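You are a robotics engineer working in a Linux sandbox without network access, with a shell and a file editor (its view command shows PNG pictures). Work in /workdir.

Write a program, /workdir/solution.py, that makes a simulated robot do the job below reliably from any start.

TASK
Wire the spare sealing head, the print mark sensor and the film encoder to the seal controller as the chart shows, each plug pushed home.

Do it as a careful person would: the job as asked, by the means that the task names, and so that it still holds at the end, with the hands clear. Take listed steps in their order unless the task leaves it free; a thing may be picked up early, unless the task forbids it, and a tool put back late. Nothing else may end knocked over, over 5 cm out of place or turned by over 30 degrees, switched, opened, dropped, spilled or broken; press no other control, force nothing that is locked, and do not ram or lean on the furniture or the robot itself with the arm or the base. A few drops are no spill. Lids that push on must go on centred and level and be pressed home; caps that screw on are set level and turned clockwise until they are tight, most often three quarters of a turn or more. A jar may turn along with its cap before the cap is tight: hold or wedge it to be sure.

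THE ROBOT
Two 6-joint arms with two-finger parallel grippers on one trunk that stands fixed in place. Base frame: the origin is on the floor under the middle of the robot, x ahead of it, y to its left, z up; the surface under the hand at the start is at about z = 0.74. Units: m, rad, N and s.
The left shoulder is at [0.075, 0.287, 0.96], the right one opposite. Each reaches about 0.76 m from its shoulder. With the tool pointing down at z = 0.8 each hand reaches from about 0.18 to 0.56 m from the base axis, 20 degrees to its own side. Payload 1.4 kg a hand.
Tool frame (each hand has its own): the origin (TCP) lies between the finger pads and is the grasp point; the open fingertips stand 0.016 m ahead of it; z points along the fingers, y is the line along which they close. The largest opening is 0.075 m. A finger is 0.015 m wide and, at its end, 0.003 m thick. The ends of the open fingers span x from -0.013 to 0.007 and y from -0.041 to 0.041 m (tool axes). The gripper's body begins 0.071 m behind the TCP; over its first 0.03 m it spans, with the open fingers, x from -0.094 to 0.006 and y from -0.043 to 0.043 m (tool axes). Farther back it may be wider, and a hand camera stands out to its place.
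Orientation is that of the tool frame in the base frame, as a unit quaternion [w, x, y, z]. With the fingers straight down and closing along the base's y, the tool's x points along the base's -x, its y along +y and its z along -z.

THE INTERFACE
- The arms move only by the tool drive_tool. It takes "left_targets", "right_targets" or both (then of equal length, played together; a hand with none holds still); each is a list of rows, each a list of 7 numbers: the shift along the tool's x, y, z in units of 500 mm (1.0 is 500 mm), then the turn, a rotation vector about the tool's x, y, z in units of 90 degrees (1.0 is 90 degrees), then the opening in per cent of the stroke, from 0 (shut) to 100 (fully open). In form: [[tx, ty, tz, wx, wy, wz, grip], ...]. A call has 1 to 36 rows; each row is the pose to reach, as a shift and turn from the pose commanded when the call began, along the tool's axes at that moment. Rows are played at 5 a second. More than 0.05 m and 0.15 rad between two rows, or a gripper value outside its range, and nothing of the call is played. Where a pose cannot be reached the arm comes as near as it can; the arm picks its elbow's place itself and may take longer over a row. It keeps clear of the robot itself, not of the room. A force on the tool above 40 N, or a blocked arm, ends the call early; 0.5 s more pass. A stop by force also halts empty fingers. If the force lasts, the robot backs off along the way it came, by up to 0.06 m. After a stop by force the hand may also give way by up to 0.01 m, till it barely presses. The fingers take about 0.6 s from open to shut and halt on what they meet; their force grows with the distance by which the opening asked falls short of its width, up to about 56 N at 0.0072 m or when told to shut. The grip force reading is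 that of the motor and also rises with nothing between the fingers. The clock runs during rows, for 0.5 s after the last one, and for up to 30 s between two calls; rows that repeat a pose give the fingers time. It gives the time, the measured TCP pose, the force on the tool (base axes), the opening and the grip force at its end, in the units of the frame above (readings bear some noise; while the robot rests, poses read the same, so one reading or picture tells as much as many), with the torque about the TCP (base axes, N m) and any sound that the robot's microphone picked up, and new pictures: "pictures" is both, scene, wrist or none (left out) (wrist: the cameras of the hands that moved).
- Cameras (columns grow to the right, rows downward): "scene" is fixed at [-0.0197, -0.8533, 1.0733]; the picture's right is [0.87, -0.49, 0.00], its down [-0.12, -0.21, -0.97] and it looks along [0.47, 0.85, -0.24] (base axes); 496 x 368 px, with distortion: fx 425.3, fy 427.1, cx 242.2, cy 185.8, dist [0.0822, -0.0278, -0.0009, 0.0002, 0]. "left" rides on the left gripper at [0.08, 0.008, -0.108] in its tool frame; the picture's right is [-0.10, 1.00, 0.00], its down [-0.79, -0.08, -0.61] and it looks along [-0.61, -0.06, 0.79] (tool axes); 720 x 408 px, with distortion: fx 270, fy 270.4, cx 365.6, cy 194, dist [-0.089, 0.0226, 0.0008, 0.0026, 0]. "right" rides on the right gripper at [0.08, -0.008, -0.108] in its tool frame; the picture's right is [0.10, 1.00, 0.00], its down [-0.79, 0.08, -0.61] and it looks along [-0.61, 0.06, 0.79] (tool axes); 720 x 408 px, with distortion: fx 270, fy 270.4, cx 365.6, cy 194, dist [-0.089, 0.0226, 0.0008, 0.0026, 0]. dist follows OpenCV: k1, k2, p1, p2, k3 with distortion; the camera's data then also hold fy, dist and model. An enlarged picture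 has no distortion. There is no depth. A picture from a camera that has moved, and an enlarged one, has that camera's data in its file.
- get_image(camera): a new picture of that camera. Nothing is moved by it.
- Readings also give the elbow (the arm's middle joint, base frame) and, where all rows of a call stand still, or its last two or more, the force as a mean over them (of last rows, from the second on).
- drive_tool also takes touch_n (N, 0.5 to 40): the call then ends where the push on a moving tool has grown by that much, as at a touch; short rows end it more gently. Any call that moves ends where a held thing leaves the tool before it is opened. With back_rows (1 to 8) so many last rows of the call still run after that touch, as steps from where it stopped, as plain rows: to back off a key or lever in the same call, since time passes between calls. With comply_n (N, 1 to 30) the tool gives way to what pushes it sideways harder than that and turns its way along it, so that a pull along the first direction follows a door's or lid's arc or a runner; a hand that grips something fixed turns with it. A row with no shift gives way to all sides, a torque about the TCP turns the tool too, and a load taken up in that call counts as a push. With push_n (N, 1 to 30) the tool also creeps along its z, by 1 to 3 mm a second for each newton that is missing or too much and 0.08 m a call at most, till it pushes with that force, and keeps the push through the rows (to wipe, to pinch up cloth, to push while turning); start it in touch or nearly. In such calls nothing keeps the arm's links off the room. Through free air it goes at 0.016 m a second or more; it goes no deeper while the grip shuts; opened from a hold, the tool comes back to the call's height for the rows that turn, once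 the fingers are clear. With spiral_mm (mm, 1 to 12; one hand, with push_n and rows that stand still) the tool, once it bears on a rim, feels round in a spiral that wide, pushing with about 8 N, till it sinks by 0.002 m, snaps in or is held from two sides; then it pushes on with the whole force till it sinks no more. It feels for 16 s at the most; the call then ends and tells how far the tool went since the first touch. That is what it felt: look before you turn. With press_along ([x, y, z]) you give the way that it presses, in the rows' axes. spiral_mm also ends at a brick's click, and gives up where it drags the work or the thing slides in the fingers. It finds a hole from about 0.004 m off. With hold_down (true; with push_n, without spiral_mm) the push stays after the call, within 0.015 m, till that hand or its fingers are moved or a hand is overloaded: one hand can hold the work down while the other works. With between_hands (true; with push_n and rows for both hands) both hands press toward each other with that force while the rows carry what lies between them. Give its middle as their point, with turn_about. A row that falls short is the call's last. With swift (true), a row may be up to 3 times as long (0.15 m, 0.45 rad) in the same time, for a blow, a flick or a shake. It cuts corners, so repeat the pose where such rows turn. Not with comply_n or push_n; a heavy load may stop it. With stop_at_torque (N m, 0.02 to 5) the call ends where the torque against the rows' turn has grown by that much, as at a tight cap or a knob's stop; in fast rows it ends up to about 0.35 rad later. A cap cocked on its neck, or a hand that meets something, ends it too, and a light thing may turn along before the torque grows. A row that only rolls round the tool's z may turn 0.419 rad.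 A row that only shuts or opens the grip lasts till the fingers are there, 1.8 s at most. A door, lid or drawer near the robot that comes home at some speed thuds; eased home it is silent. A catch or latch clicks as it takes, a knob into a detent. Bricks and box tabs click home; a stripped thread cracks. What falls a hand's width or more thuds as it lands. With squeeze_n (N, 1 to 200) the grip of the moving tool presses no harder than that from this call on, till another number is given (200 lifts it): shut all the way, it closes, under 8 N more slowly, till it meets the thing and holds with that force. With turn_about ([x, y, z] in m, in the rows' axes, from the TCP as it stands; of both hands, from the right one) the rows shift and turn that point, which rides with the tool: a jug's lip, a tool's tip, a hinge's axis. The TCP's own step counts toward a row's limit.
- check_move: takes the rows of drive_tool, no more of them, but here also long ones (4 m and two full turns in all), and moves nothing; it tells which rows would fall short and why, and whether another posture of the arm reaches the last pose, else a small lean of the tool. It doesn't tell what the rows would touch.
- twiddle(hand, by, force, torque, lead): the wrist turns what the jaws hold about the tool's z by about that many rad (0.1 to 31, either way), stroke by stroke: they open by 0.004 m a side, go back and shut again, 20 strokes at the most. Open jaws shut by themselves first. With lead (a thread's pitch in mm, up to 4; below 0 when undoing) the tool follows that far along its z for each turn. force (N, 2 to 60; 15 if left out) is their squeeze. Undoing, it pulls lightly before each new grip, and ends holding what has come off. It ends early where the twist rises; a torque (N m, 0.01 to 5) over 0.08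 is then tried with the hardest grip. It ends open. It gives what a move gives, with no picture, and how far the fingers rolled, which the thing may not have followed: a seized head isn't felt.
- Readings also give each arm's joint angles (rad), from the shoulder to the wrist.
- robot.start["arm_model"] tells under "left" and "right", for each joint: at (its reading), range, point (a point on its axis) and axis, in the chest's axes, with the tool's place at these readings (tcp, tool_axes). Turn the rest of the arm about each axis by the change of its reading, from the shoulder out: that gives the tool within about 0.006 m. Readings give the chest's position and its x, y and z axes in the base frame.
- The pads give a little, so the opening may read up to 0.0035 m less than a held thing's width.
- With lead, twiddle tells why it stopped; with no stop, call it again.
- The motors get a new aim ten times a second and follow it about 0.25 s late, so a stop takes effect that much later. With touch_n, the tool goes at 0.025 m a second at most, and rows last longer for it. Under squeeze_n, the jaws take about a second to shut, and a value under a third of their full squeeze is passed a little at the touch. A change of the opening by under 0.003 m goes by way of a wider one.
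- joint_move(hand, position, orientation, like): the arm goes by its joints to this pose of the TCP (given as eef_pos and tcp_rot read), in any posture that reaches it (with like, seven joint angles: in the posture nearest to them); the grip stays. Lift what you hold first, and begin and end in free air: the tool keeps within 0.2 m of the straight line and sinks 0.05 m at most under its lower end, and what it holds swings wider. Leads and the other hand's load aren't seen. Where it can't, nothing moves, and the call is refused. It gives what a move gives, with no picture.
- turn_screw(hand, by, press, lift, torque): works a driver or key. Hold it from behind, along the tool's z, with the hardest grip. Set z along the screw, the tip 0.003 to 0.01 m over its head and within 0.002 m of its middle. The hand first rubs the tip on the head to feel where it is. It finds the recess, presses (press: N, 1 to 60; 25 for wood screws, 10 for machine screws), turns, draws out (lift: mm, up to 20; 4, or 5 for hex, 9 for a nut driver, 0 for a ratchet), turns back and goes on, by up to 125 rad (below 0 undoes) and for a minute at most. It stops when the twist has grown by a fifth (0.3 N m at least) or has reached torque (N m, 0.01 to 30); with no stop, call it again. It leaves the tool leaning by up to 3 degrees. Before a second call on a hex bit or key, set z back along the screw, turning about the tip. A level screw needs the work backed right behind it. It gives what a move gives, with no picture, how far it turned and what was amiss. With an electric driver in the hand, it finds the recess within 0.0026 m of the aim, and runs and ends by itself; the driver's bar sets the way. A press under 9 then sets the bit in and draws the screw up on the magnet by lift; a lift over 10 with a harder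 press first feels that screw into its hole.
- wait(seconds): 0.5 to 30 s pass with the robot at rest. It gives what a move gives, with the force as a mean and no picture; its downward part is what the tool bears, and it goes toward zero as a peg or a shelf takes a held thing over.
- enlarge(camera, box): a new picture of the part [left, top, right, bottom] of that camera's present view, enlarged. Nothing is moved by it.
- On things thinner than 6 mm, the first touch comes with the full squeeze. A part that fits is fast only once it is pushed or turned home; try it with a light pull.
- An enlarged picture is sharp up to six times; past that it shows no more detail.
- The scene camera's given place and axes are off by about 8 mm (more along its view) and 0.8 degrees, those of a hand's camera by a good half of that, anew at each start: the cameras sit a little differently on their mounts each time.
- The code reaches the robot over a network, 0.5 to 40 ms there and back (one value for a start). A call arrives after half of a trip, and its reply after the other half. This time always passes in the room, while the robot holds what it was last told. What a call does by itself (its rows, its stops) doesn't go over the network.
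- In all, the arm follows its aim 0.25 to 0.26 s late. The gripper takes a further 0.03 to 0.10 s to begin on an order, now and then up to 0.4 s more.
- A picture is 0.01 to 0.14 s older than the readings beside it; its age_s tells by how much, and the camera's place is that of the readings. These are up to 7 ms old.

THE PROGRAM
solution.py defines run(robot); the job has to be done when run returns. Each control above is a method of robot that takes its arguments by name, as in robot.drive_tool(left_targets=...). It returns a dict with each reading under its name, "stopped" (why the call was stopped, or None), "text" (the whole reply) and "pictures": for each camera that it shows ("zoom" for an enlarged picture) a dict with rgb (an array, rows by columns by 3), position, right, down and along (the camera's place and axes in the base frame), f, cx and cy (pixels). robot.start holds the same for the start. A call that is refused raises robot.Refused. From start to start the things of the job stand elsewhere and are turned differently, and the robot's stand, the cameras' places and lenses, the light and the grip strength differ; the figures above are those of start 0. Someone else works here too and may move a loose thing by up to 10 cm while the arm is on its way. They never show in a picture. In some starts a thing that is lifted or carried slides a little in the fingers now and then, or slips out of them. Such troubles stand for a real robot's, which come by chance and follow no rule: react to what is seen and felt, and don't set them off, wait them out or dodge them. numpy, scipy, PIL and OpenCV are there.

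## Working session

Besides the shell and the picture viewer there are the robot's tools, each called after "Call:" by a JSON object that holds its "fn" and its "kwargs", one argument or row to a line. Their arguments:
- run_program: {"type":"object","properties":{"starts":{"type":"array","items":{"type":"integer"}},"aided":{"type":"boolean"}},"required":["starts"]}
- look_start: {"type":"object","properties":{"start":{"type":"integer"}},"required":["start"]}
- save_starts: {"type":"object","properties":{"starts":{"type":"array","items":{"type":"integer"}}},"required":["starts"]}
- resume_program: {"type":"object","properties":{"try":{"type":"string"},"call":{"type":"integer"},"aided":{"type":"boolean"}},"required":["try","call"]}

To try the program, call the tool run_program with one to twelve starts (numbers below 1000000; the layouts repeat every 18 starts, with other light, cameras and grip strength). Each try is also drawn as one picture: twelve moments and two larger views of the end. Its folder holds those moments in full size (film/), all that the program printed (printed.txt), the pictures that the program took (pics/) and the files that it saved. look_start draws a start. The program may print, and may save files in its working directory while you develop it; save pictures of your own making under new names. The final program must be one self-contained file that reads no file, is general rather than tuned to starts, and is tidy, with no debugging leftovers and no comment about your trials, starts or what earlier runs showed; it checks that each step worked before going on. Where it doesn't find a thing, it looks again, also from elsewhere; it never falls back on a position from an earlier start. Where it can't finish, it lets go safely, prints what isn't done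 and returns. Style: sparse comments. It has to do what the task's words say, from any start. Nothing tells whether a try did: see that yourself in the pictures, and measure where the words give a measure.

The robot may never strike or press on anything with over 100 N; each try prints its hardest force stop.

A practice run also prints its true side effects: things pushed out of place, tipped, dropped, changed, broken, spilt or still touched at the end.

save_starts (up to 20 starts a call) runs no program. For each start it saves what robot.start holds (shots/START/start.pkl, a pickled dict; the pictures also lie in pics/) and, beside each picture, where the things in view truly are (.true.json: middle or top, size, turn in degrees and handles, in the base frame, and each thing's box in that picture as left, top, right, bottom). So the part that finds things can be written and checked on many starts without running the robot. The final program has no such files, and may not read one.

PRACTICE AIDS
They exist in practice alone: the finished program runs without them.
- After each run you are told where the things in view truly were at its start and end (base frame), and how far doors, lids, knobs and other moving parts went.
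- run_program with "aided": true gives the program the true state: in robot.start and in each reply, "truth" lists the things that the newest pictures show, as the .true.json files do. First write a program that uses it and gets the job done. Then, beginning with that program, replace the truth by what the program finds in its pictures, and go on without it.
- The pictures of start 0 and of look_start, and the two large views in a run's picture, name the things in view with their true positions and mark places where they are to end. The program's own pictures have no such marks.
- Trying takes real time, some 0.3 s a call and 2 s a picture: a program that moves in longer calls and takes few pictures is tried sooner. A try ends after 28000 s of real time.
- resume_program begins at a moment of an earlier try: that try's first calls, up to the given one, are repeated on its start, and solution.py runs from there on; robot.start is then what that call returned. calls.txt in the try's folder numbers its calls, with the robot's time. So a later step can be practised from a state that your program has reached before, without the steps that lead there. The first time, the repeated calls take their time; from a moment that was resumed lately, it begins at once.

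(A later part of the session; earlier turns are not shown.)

Call:
{"fn": "run_program", "kwargs": {
  "starts": [156,1207,5611,8909,201,214,227,240,253,266,279,292]
}}

```text
start 156: the program ran to its end; ended at 525 s after 407 calls; force stops 0; side effects: none; picture: runs/023_start156/film.png
truly, at the start (base frame, m): green probe lead middle [0.477, -0.014, 0.743]; green plug middle [0.476, 0.211, 0.747], turned 0.0 degrees; green plug middle [0.471, -0.238, 0.747], turned 176.0 degrees; red heater lead middle [0.405, 0.041, 0.743]; red plug middle [0.415, 0.27, 0.748], turned -3.0 degrees; red plug middle [0.395, -0.188, 0.748], turned 177.0 degrees; blue encoder lead middle [0.34, -0.116, 0.743]; blue plug middle [0.311, 0.109, 0.747], turned 7.0 degrees; blue plug middle [0.37, -0.34, 0.747], turned -173.0 degrees; yellow eye lead middle [0.486, -0.152, 0.743]; yellow plug middle [0.496, 0.071, 0.747], turned -3.0 degrees; yellow plug middle [0.481, -0.375, 0.747], turned 177.0 degrees
truly, at the end (base frame, m): green probe lead middle [0.413, 0.102, 0.764]; green plug middle [0.51, 0.165, 0.778], turned -90.0 degrees; green plug middle [0.509, 0.045, 0.778], turned -89.0 degrees; red heater lead middle [0.418, 0.084, 0.756]; red plug middle [0.512, 0.235, 0.778], turned -90.0 degrees; red plug middle [0.512, -0.025, 0.778], turned -90.0 degrees; blue encoder lead middle [0.411, -0.236, 0.756]; blue plug middle [0.509, -0.095, 0.778], turned -90.0 degrees; blue plug middle [0.509, -0.375, 0.777], turned -90.0 degrees; yellow eye lead middle [0.447, -0.143, 0.761]; yellow plug middle [0.507, -0.164, 0.778], turned -93.0 degrees; yellow plug middle [0.507, -0.272, 0.778], turned 58.0 degrees
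Setback: the fingers did not close on the plug alone.
Setback: the fingers did not close on the plug alone.
forced ('yellow', -212)
seated 8 steps 12 t 525 real 1121

start 1207: the program ran to its end; ended at 494 s after 402 calls; force stops 0; side effects: none; picture: runs/023_start1207/film.png
truly, at the start (base frame, m): green probe lead middle [0.41, 0.036, 0.743]; green plug middle [0.374, 0.261, 0.747], turned 6.0 degrees; green plug middle [0.446, -0.189, 0.747], turned -171.0 degrees; red heater lead middle [0.385, 0.062, 0.745]; red plug middle [0.431, 0.286, 0.748], turned -11.0 degrees; red plug middle [0.343, -0.163, 0.748], turned 170.0 degrees; blue encoder lead middle [0.303, -0.179, 0.743]; blue plug middle [0.266, 0.044, 0.747], turned 9.0 degrees; blue plug middle [0.34, -0.403, 0.747], turned -171.0 degrees; yellow eye lead middle [0.355, -0.086, 0.743]; yellow plug middle [0.348, 0.138, 0.747], turned 2.0 degrees; yellow plug middle [0.364, -0.311, 0.747], turned -178.0 degrees
truly, at the end (base frame, m): green probe lead middle [0.345, 0.12, 0.757]; green plug middle [0.46, 0.165, 0.778], turned -90.0 degrees; green plug middle [0.46, 0.045, 0.778], turned -90.0 degrees; red heater lead middle [0.355, 0.104, 0.762]; red plug middle [0.462, 0.235, 0.778], turned -90.0 degrees; red plug middle [0.462, -0.025, 0.778], turned -90.0 degrees; blue encoder lead middle [0.359, -0.236, 0.762]; blue plug middle [0.459, -0.095, 0.778], turned -90.0 degrees; blue plug middle [0.459, -0.375, 0.778], turned -90.0 degrees; yellow eye lead middle [0.34, -0.216, 0.756]; yellow plug middle [0.458, -0.165, 0.778], turned -90.0 degrees; yellow plug middle [0.457, -0.272, 0.778], turned -90.0 degrees
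forced ('green', 225)
seated 8 steps 11 t 493 real 1054

start 5611: the program ran to its end; ended at 452 s after 378 calls; force stops 0; side effects: none; picture: runs/023_start5611/film.png
truly, at the start (base frame, m): green probe lead middle [0.454, 0.083, 0.743]; green plug middle [0.445, 0.309, 0.747], turned 0.0 degrees; green plug middle [0.5, -0.137, 0.747], turned -163.0 degrees; red heater lead middle [0.389, 0.1, 0.743]; red plug middle [0.391, 0.33, 0.748], turned 0.0 degrees; red plug middle [0.387, -0.129, 0.748], turned 180.0 degrees; blue encoder lead middle [0.327, 0.069, 0.743]; blue plug middle [0.339, 0.295, 0.747], turned -3.0 degrees; blue plug middle [0.316, -0.157, 0.747], turned 177.0 degrees; yellow eye lead middle [0.424, -0.095, 0.743]; yellow plug middle [0.407, 0.13, 0.747], turned 5.0 degrees; yellow plug middle [0.443, -0.319, 0.747], turned -175.0 degrees
truly, at the end (base frame, m): green probe lead middle [0.413, 0.186, 0.759]; green plug middle [0.51, 0.265, 0.778], turned -90.0 degrees; green plug middle [0.51, 0.145, 0.778], turned -90.0 degrees; red heater lead middle [0.405, 0.203, 0.758]; red plug middle [0.512, 0.335, 0.778], turned -89.0 degrees; red plug middle [0.512, 0.075, 0.778], turned -91.0 degrees; blue encoder lead middle [0.41, -0.136, 0.762]; blue plug middle [0.509, 0.005, 0.778], turned -90.0 degrees; blue plug middle [0.509, -0.275, 0.778], turned -90.0 degrees; yellow eye lead middle [0.39, -0.119, 0.756]; yellow plug middle [0.508, -0.065, 0.778], turned -90.0 degrees; yellow plug middle [0.508, -0.172, 0.778], turned -90.0 degrees
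forced ('red', 35)
seated 8 steps 10 t 451 real 964

start 8909: the program ran to its end; ended at 455 s after 364 calls; force stops 0; side effects: none; picture: runs/023_start8909/film.png
truly, at the start (base frame, m): green probe lead middle [0.473, 0.096, 0.743]; green plug middle [0.459, 0.323, 0.747], turned 4.0 degrees; green plug middle [0.488, -0.13, 0.747], turned -176.0 degrees; red heater lead middle [0.372, 0.109, 0.744]; red plug middle [0.41, 0.335, 0.748], turned -7.0 degrees; red plug middle [0.307, -0.11, 0.748], turned 157.0 degrees; blue encoder lead middle [0.36, -0.039, 0.743]; blue plug middle [0.34, 0.187, 0.747], turned 5.0 degrees; blue plug middle [0.381, -0.264, 0.747], turned -173.0 degrees; yellow eye lead middle [0.427, -0.031, 0.743]; yellow plug middle [0.412, 0.193, 0.747], turned 4.0 degrees; yellow plug middle [0.441, -0.256, 0.747], turned -176.0 degrees
truly, at the end (base frame, m): green probe lead middle [0.391, 0.215, 0.757]; green plug middle [0.51, 0.265, 0.778], turned -90.0 degrees; green plug middle [0.51, 0.145, 0.777], turned -90.0 degrees; red heater lead middle [0.407, 0.205, 0.758]; red plug middle [0.512, 0.335, 0.778], turned -90.0 degrees; red plug middle [0.512, 0.075, 0.778], turned -90.0 degrees; blue encoder lead middle [0.41, -0.136, 0.762]; blue plug middle [0.51, 0.005, 0.778], turned -90.0 degrees; blue plug middle [0.509, -0.275, 0.777], turned -90.0 degrees; yellow eye lead middle [0.39, -0.118, 0.756]; yellow plug middle [0.508, -0.065, 0.778], turned -90.0 degrees; yellow plug middle [0.508, -0.172, 0.778], turned -90.0 degrees
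forced ('green', 105)
seated 8 steps 11 t 454 real 950

start 201: the program ran to its end; ended at 554 s after 445 calls; force stops 1, the hardest at 40 N; side effects: none; picture: runs/023_start201/film.png
truly, at the start (base frame, m): green probe lead middle [0.438, 0.156, 0.743]; green plug middle [0.44, 0.383, 0.747], turned 0.0 degrees; green plug middle [0.439, -0.071, 0.747], turned -178.0 degrees; red heater lead middle [0.344, 0.144, 0.743]; red plug middle [0.356, 0.373, 0.748], turned -3.0 degrees; red plug middle [0.331, -0.086, 0.748], turned 177.0 degrees; blue encoder lead middle [0.3, -0.01, 0.743]; blue plug middle [0.289, 0.216, 0.747], turned 3.0 degrees; blue plug middle [0.312, -0.237, 0.747], turned -177.0 degrees; yellow eye lead middle [0.409, -0.043, 0.743]; yellow plug middle [0.382, 0.18, 0.747], turned 8.0 degrees; yellow plug middle [0.444, -0.266, 0.747], turned -172.0 degrees; wiring chart middle [0.731, 0.17, 0.873], turned -106.0 degrees
truly, at the end (base frame, m): green probe lead middle [0.341, 0.213, 0.757]; green plug middle [0.46, 0.265, 0.778], turned -90.0 degrees; green plug middle [0.46, 0.145, 0.778], turned -90.0 degrees; red heater lead middle [0.36, 0.201, 0.758]; red plug middle [0.462, 0.335, 0.778], turned -90.0 degrees; red plug middle [0.462, 0.075, 0.778], turned -90.0 degrees; blue encoder lead middle [0.359, -0.136, 0.762]; blue plug middle [0.459, 0.005, 0.778], turned -89.0 degrees; blue plug middle [0.459, -0.275, 0.778], turned -91.0 degrees; yellow eye lead middle [0.34, -0.119, 0.756]; yellow plug middle [0.458, -0.065, 0.778], turned -90.0 degrees; yellow plug middle [0.458, -0.172, 0.778], turned -90.0 degrees
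Setback: the fingers did not close on the plug alone.
forced ('blue', -314.7)
seated 8 steps 12 t 554 real 1123

start 214: the program ran to its end; ended at 471 s after 366 calls; force stops 0; side effects: none; picture: runs/023_start214/film.png
truly, at the start (base frame, m): green probe lead middle [0.418, 0.15, 0.743]; green plug middle [0.422, 0.376, 0.747], turned -1.0 degrees; green plug middle [0.413, -0.077, 0.747], turned 179.0 degrees; red heater lead middle [0.332, 0.124, 0.744]; red plug middle [0.315, 0.352, 0.748], turned 4.0 degrees; red plug middle [0.301, -0.099, 0.752], turned 160.0 degrees; blue encoder lead middle [0.308, -0.115, 0.743]; blue plug middle [0.274, 0.108, 0.747], turned 9.0 degrees; blue plug middle [0.342, -0.339, 0.747], turned -171.0 degrees; yellow eye lead middle [0.33, 0.007, 0.743]; yellow plug middle [0.299, 0.228, 0.747], turned 3.0 degrees; yellow plug middle [0.366, -0.214, 0.747], turned -172.0 degrees
truly, at the end (base frame, m): green probe lead middle [0.342, 0.218, 0.758]; green plug middle [0.46, 0.265, 0.778], turned -90.0 degrees; green plug middle [0.46, 0.145, 0.778], turned -90.0 degrees; red heater lead middle [0.357, 0.205, 0.758]; red plug middle [0.462, 0.335, 0.778], turned -90.0 degrees; red plug middle [0.462, 0.075, 0.778], turned -90.0 degrees; blue encoder lead middle [0.36, -0.136, 0.762]; blue plug middle [0.459, 0.005, 0.778], turned -90.0 degrees; blue plug middle [0.459, -0.275, 0.778], turned -90.0 degrees; yellow eye lead middle [0.34, -0.117, 0.756]; yellow plug middle [0.458, -0.065, 0.778], turned -90.0 degrees; yellow plug middle [0.458, -0.172, 0.778], turned -90.0 degrees
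forced ('green', 225)
seated 8 steps 11 t 471 real 990

start 227: the program ran to its end; ended at 436 s after 354 calls; force stops 1, the hardest at 40 N; side effects: none; picture: runs/023_start227/film.png
truly, at the start (base frame, m): green probe lead middle [0.412, 0.109, 0.743]; green plug middle [0.393, 0.335, 0.747], turned 6.0 degrees; green plug middle [0.45, -0.113, 0.747], turned -164.0 degrees; red heater lead middle [0.301, 0.038, 0.743]; red plug middle [0.293, 0.267, 0.748], turned 2.0 degrees; red plug middle [0.309, -0.192, 0.748], turned -178.0 degrees; blue encoder lead middle [0.334, -0.136, 0.743]; blue plug middle [0.345, 0.09, 0.747], turned -3.0 degrees; blue plug middle [0.324, -0.362, 0.747], turned 177.0 degrees; yellow eye lead middle [0.429, -0.135, 0.743]; yellow plug middle [0.449, 0.088, 0.747], turned -3.0 degrees; yellow plug middle [0.408, -0.358, 0.747], turned 177.0 degrees
truly, at the end (base frame, m): green probe lead middle [0.34, 0.159, 0.756]; green plug middle [0.459, 0.215, 0.778], turned -91.0 degrees; green plug middle [0.46, 0.095, 0.778], turned -90.0 degrees; red heater lead middle [0.355, 0.156, 0.762]; red plug middle [0.462, 0.285, 0.778], turned -90.0 degrees; red plug middle [0.462, 0.025, 0.778], turned -91.0 degrees; blue encoder lead middle [0.359, -0.186, 0.762]; blue plug middle [0.459, -0.045, 0.778], turned -90.0 degrees; blue plug middle [0.459, -0.325, 0.778], turned -90.0 degrees; yellow eye lead middle [0.34, -0.167, 0.756]; yellow plug middle [0.458, -0.115, 0.778], turned -90.0 degrees; yellow plug middle [0.458, -0.222, 0.778], turned -90.0 degrees
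forced ('red', 35)
seated 8 steps 10 t 435 real 902

start 240: the program ran to its end; ended at 803 s after 753 calls; force stops 0; side effects: none; picture: runs/023_start240/film.png
truly, at the start (base frame, m): green probe lead middle [0.396, -0.063, 0.743]; green plug middle [0.364, 0.162, 0.747], turned 9.0 degrees; green plug middle [0.433, -0.287, 0.747], turned -170.0 degrees; red heater lead middle [0.335, 0.012, 0.743]; red plug middle [0.344, 0.241, 0.748], turned -2.0 degrees; red plug middle [0.304, -0.215, 0.748], turned 168.0 degrees; blue encoder lead middle [0.274, -0.168, 0.743]; blue plug middle [0.291, 0.058, 0.747], turned -4.0 degrees; blue plug middle [0.256, -0.394, 0.747], turned 176.0 degrees; yellow eye lead middle [0.349, -0.209, 0.743]; yellow plug middle [0.361, 0.016, 0.747], turned -2.0 degrees; yellow plug middle [0.333, -0.433, 0.747], turned 176.0 degrees
truly, at the end (base frame, m): green probe lead middle [0.412, 0.021, 0.759]; green plug middle [0.46, 0.115, 0.778], turned -90.0 degrees; green plug middle [0.46, -0.005, 0.778], turned -89.0 degrees; red heater lead middle [0.357, 0.054, 0.758]; red plug middle [0.462, 0.185, 0.778], turned -90.0 degrees; red plug middle [0.462, -0.075, 0.778], turned -90.0 degrees; blue encoder lead middle [0.361, -0.287, 0.757]; blue plug middle [0.459, -0.146, 0.778], turned -89.0 degrees; blue plug middle [0.459, -0.425, 0.778], turned -90.0 degrees; yellow eye lead middle [0.339, -0.266, 0.757]; yellow plug middle [0.458, -0.215, 0.778], turned -90.0 degrees; yellow plug middle [0.458, -0.322, 0.778], turned -90.0 degrees
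Setback: the plug does not go in.
Setback: the plug does not go in.
Setback: the plug does not go in.
Setback: the plug does not go in.
forced ('blue', -314.7)
seated 8 steps 15 t 803 real 1646

start 253: the program ran to its end; ended at 531 s after 431 calls; force stops 2, the hardest at 40 N; side effects: none; picture: runs/023_start253/film.png
truly, at the start (base frame, m): green probe lead middle [0.41, 0.036, 0.743]; green plug middle [0.374, 0.261, 0.747], turned 6.0 degrees; green plug middle [0.446, -0.189, 0.747], turned -171.0 degrees; red heater lead middle [0.385, 0.062, 0.745]; red plug middle [0.431, 0.286, 0.748], turned -11.0 degrees; red plug middle [0.343, -0.163, 0.748], turned 170.0 degrees; blue encoder lead middle [0.303, -0.179, 0.743]; blue plug middle [0.266, 0.044, 0.747], turned 9.0 degrees; blue plug middle [0.34, -0.403, 0.747], turned -171.0 degrees; yellow eye lead middle [0.355, -0.086, 0.743]; yellow plug middle [0.348, 0.138, 0.747], turned 2.0 degrees; yellow plug middle [0.364, -0.311, 0.747], turned -178.0 degrees
truly, at the end (base frame, m): green probe lead middle [0.344, 0.105, 0.757]; green plug middle [0.46, 0.165, 0.778], turned -90.0 degrees; green plug middle [0.46, 0.045, 0.778], turned -90.0 degrees; red heater lead middle [0.355, 0.104, 0.763]; red plug middle [0.462, 0.235, 0.778], turned -90.0 degrees; red plug middle [0.462, -0.025, 0.778], turned -89.0 degrees; blue encoder lead middle [0.359, -0.236, 0.762]; blue plug middle [0.459, -0.095, 0.778], turned -90.0 degrees; blue plug middle [0.459, -0.375, 0.778], turned -90.0 degrees; yellow eye lead middle [0.34, -0.218, 0.756]; yellow plug middle [0.458, -0.165, 0.778], turned -90.0 degrees; yellow plug middle [0.458, -0.272, 0.778], turned -90.0 degrees
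Setback: stopped in row 5 (right hand): the force on the tool passed its limit at 40 N (the readings are from after the stop); the commanded pose is now the measured one.
forced ('blue', -314.7)
seated 8 steps 12 t 531 real 1101

start 266: the program ran to its end; ended at 604 s after 431 calls; force stops 0; side effects: none; picture: runs/023_start266/film.png
truly, at the start (base frame, m): green probe lead middle [0.479, -0.004, 0.743]; green plug middle [0.461, 0.222, 0.747], turned 5.0 degrees; green plug middle [0.497, -0.231, 0.747], turned -175.0 degrees; red heater lead middle [0.389, 0.009, 0.743]; red plug middle [0.386, 0.239, 0.748], turned 1.0 degrees; red plug middle [0.392, -0.22, 0.748], turned -179.0 degrees; blue encoder lead middle [0.324, -0.128, 0.743]; blue plug middle [0.342, 0.098, 0.747], turned -5.0 degrees; blue plug middle [0.306, -0.354, 0.747], turned 175.0 degrees; yellow eye lead middle [0.449, -0.08, 0.743]; yellow plug middle [0.416, 0.142, 0.747], turned 8.0 degrees; yellow plug middle [0.482, -0.303, 0.747], turned -172.0 degrees
truly, at the end (base frame, m): green probe lead middle [0.436, 0.011, 0.759]; green plug middle [0.51, 0.165, 0.778], turned -90.0 degrees; green plug middle [0.483, -0.197, 0.766], turned -163.0 degrees; red heater lead middle [0.407, 0.103, 0.758]; red plug middle [0.512, 0.235, 0.778], turned -90.0 degrees; red plug middle [0.512, -0.025, 0.778], turned -90.0 degrees; blue encoder lead middle [0.41, -0.236, 0.762]; blue plug middle [0.509, -0.095, 0.778], turned -90.0 degrees; blue plug middle [0.509, -0.375, 0.778], turned -90.0 degrees; yellow eye lead middle [0.39, -0.219, 0.756]; yellow plug middle [0.508, -0.165, 0.778], turned -90.0 degrees; yellow plug middle [0.507, -0.272, 0.778],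 turned -90.0 degrees
forced ('green', 105)
Setback: there is no room to take the plug.
Setback: the plug is not where it was seen.
Setback: the plug is not where it was seen.
Setback: the plug is not where it was seen.
Setback: the plug is not where it was seen.
seated 7 steps 17 t 604 real 1188

start 279: the program ran to its end; ended at 455 s after 354 calls; force stops 0; side effects: none; picture: runs/023_start279/film.png
truly, at the start (base frame, m): green probe lead middle [0.416, 0.059, 0.744]; green plug middle [0.414, 0.284, 0.747], turned 1.0 degrees; green plug middle [0.41, -0.165, 0.747], turned 179.0 degrees; red heater lead middle [0.346, 0.098, 0.743]; red plug middle [0.35, 0.328, 0.748], turned -1.0 degrees; red plug middle [0.341, -0.131, 0.748], turned 179.0 degrees; blue encoder lead middle [0.306, -0.214, 0.743]; blue plug middle [0.268, 0.009, 0.747], turned 10.0 degrees; blue plug middle [0.344, -0.438, 0.747], turned -170.0 degrees; yellow eye lead middle [0.424, -0.05, 0.744]; yellow plug middle [0.399, 0.17, 0.748], turned 12.0 degrees; yellow plug middle [0.445, -0.273, 0.747], turned -177.0 degrees; wiring chart middle [0.728, -0.107, 0.873], turned -105.0 degrees
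truly, at the end (base frame, m): green probe lead middle [0.34, 0.11, 0.758]; green plug middle [0.46, 0.165, 0.778], turned -90.0 degrees; green plug middle [0.46, 0.045, 0.778], turned -90.0 degrees; red heater lead middle [0.356, 0.104, 0.758]; red plug middle [0.462, 0.235, 0.778], turned -90.0 degrees; red plug middle [0.462, -0.025, 0.778], turned -90.0 degrees; blue encoder lead middle [0.36, -0.236, 0.762]; blue plug middle [0.459, -0.095, 0.778], turned -90.0 degrees; blue plug middle [0.459, -0.375, 0.777], turned -90.0 degrees; yellow eye lead middle [0.339, -0.218, 0.756]; yellow plug middle [0.458, -0.165, 0.778], turned -90.0 degrees; yellow plug middle [0.457, -0.272, 0.778], turned -90.0 degrees
forced ('yellow', -105)
seated 8 steps 10 t 454 real 949

start 292: the program ran to its end; ended at 492 s after 387 calls; force stops 1, the hardest at 40 N; side effects: none; picture: runs/023_start292/film.png
truly, at the start (base frame, m): green probe lead middle [0.431, 0.082, 0.743]; green plug middle [0.417, 0.309, 0.747], turned 3.0 degrees; green plug middle [0.431, -0.145, 0.747], turned 171.0 degrees; red heater lead middle [0.312, 0.099, 0.743]; red plug middle [0.287, 0.327, 0.748], turned 6.0 degrees; red plug middle [0.337, -0.13, 0.748], turned -174.0 degrees; blue encoder lead middle [0.278, 0.017, 0.743]; blue plug middle [0.26, 0.243, 0.747], turned 5.0 degrees; blue plug middle [0.295, -0.209, 0.747], turned -175.0 degrees; yellow eye lead middle [0.441, -0.1, 0.744]; yellow plug middle [0.445, 0.124, 0.747], turned 1.0 degrees; yellow plug middle [0.44, -0.325, 0.747], turned 179.0 degrees
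truly, at the end (base frame, m): green probe lead middle [0.341, 0.211, 0.756]; green plug middle [0.46, 0.265, 0.778], turned -90.0 degrees; green plug middle [0.46, 0.145, 0.778], turned -90.0 degrees; red heater lead middle [0.355, 0.205, 0.762]; red plug middle [0.462, 0.335, 0.778], turned -90.0 degrees; red plug middle [0.462, 0.075, 0.778], turned -90.0 degrees; blue encoder lead middle [0.359, -0.137, 0.762]; blue plug middle [0.459, 0.005, 0.778], turned -90.0 degrees; blue plug middle [0.459, -0.275, 0.778], turned -90.0 degrees; yellow eye lead middle [0.34, -0.116, 0.756]; yellow plug middle [0.458, -0.065, 0.778], turned -90.0 degrees; yellow plug middle [0.458, -0.172, 0.778], turned -90.0 degrees
Setback: the fingers did not close on the plug alone.
forced ('blue', -35)
seated 8 steps 11 t 492 real 1007
```

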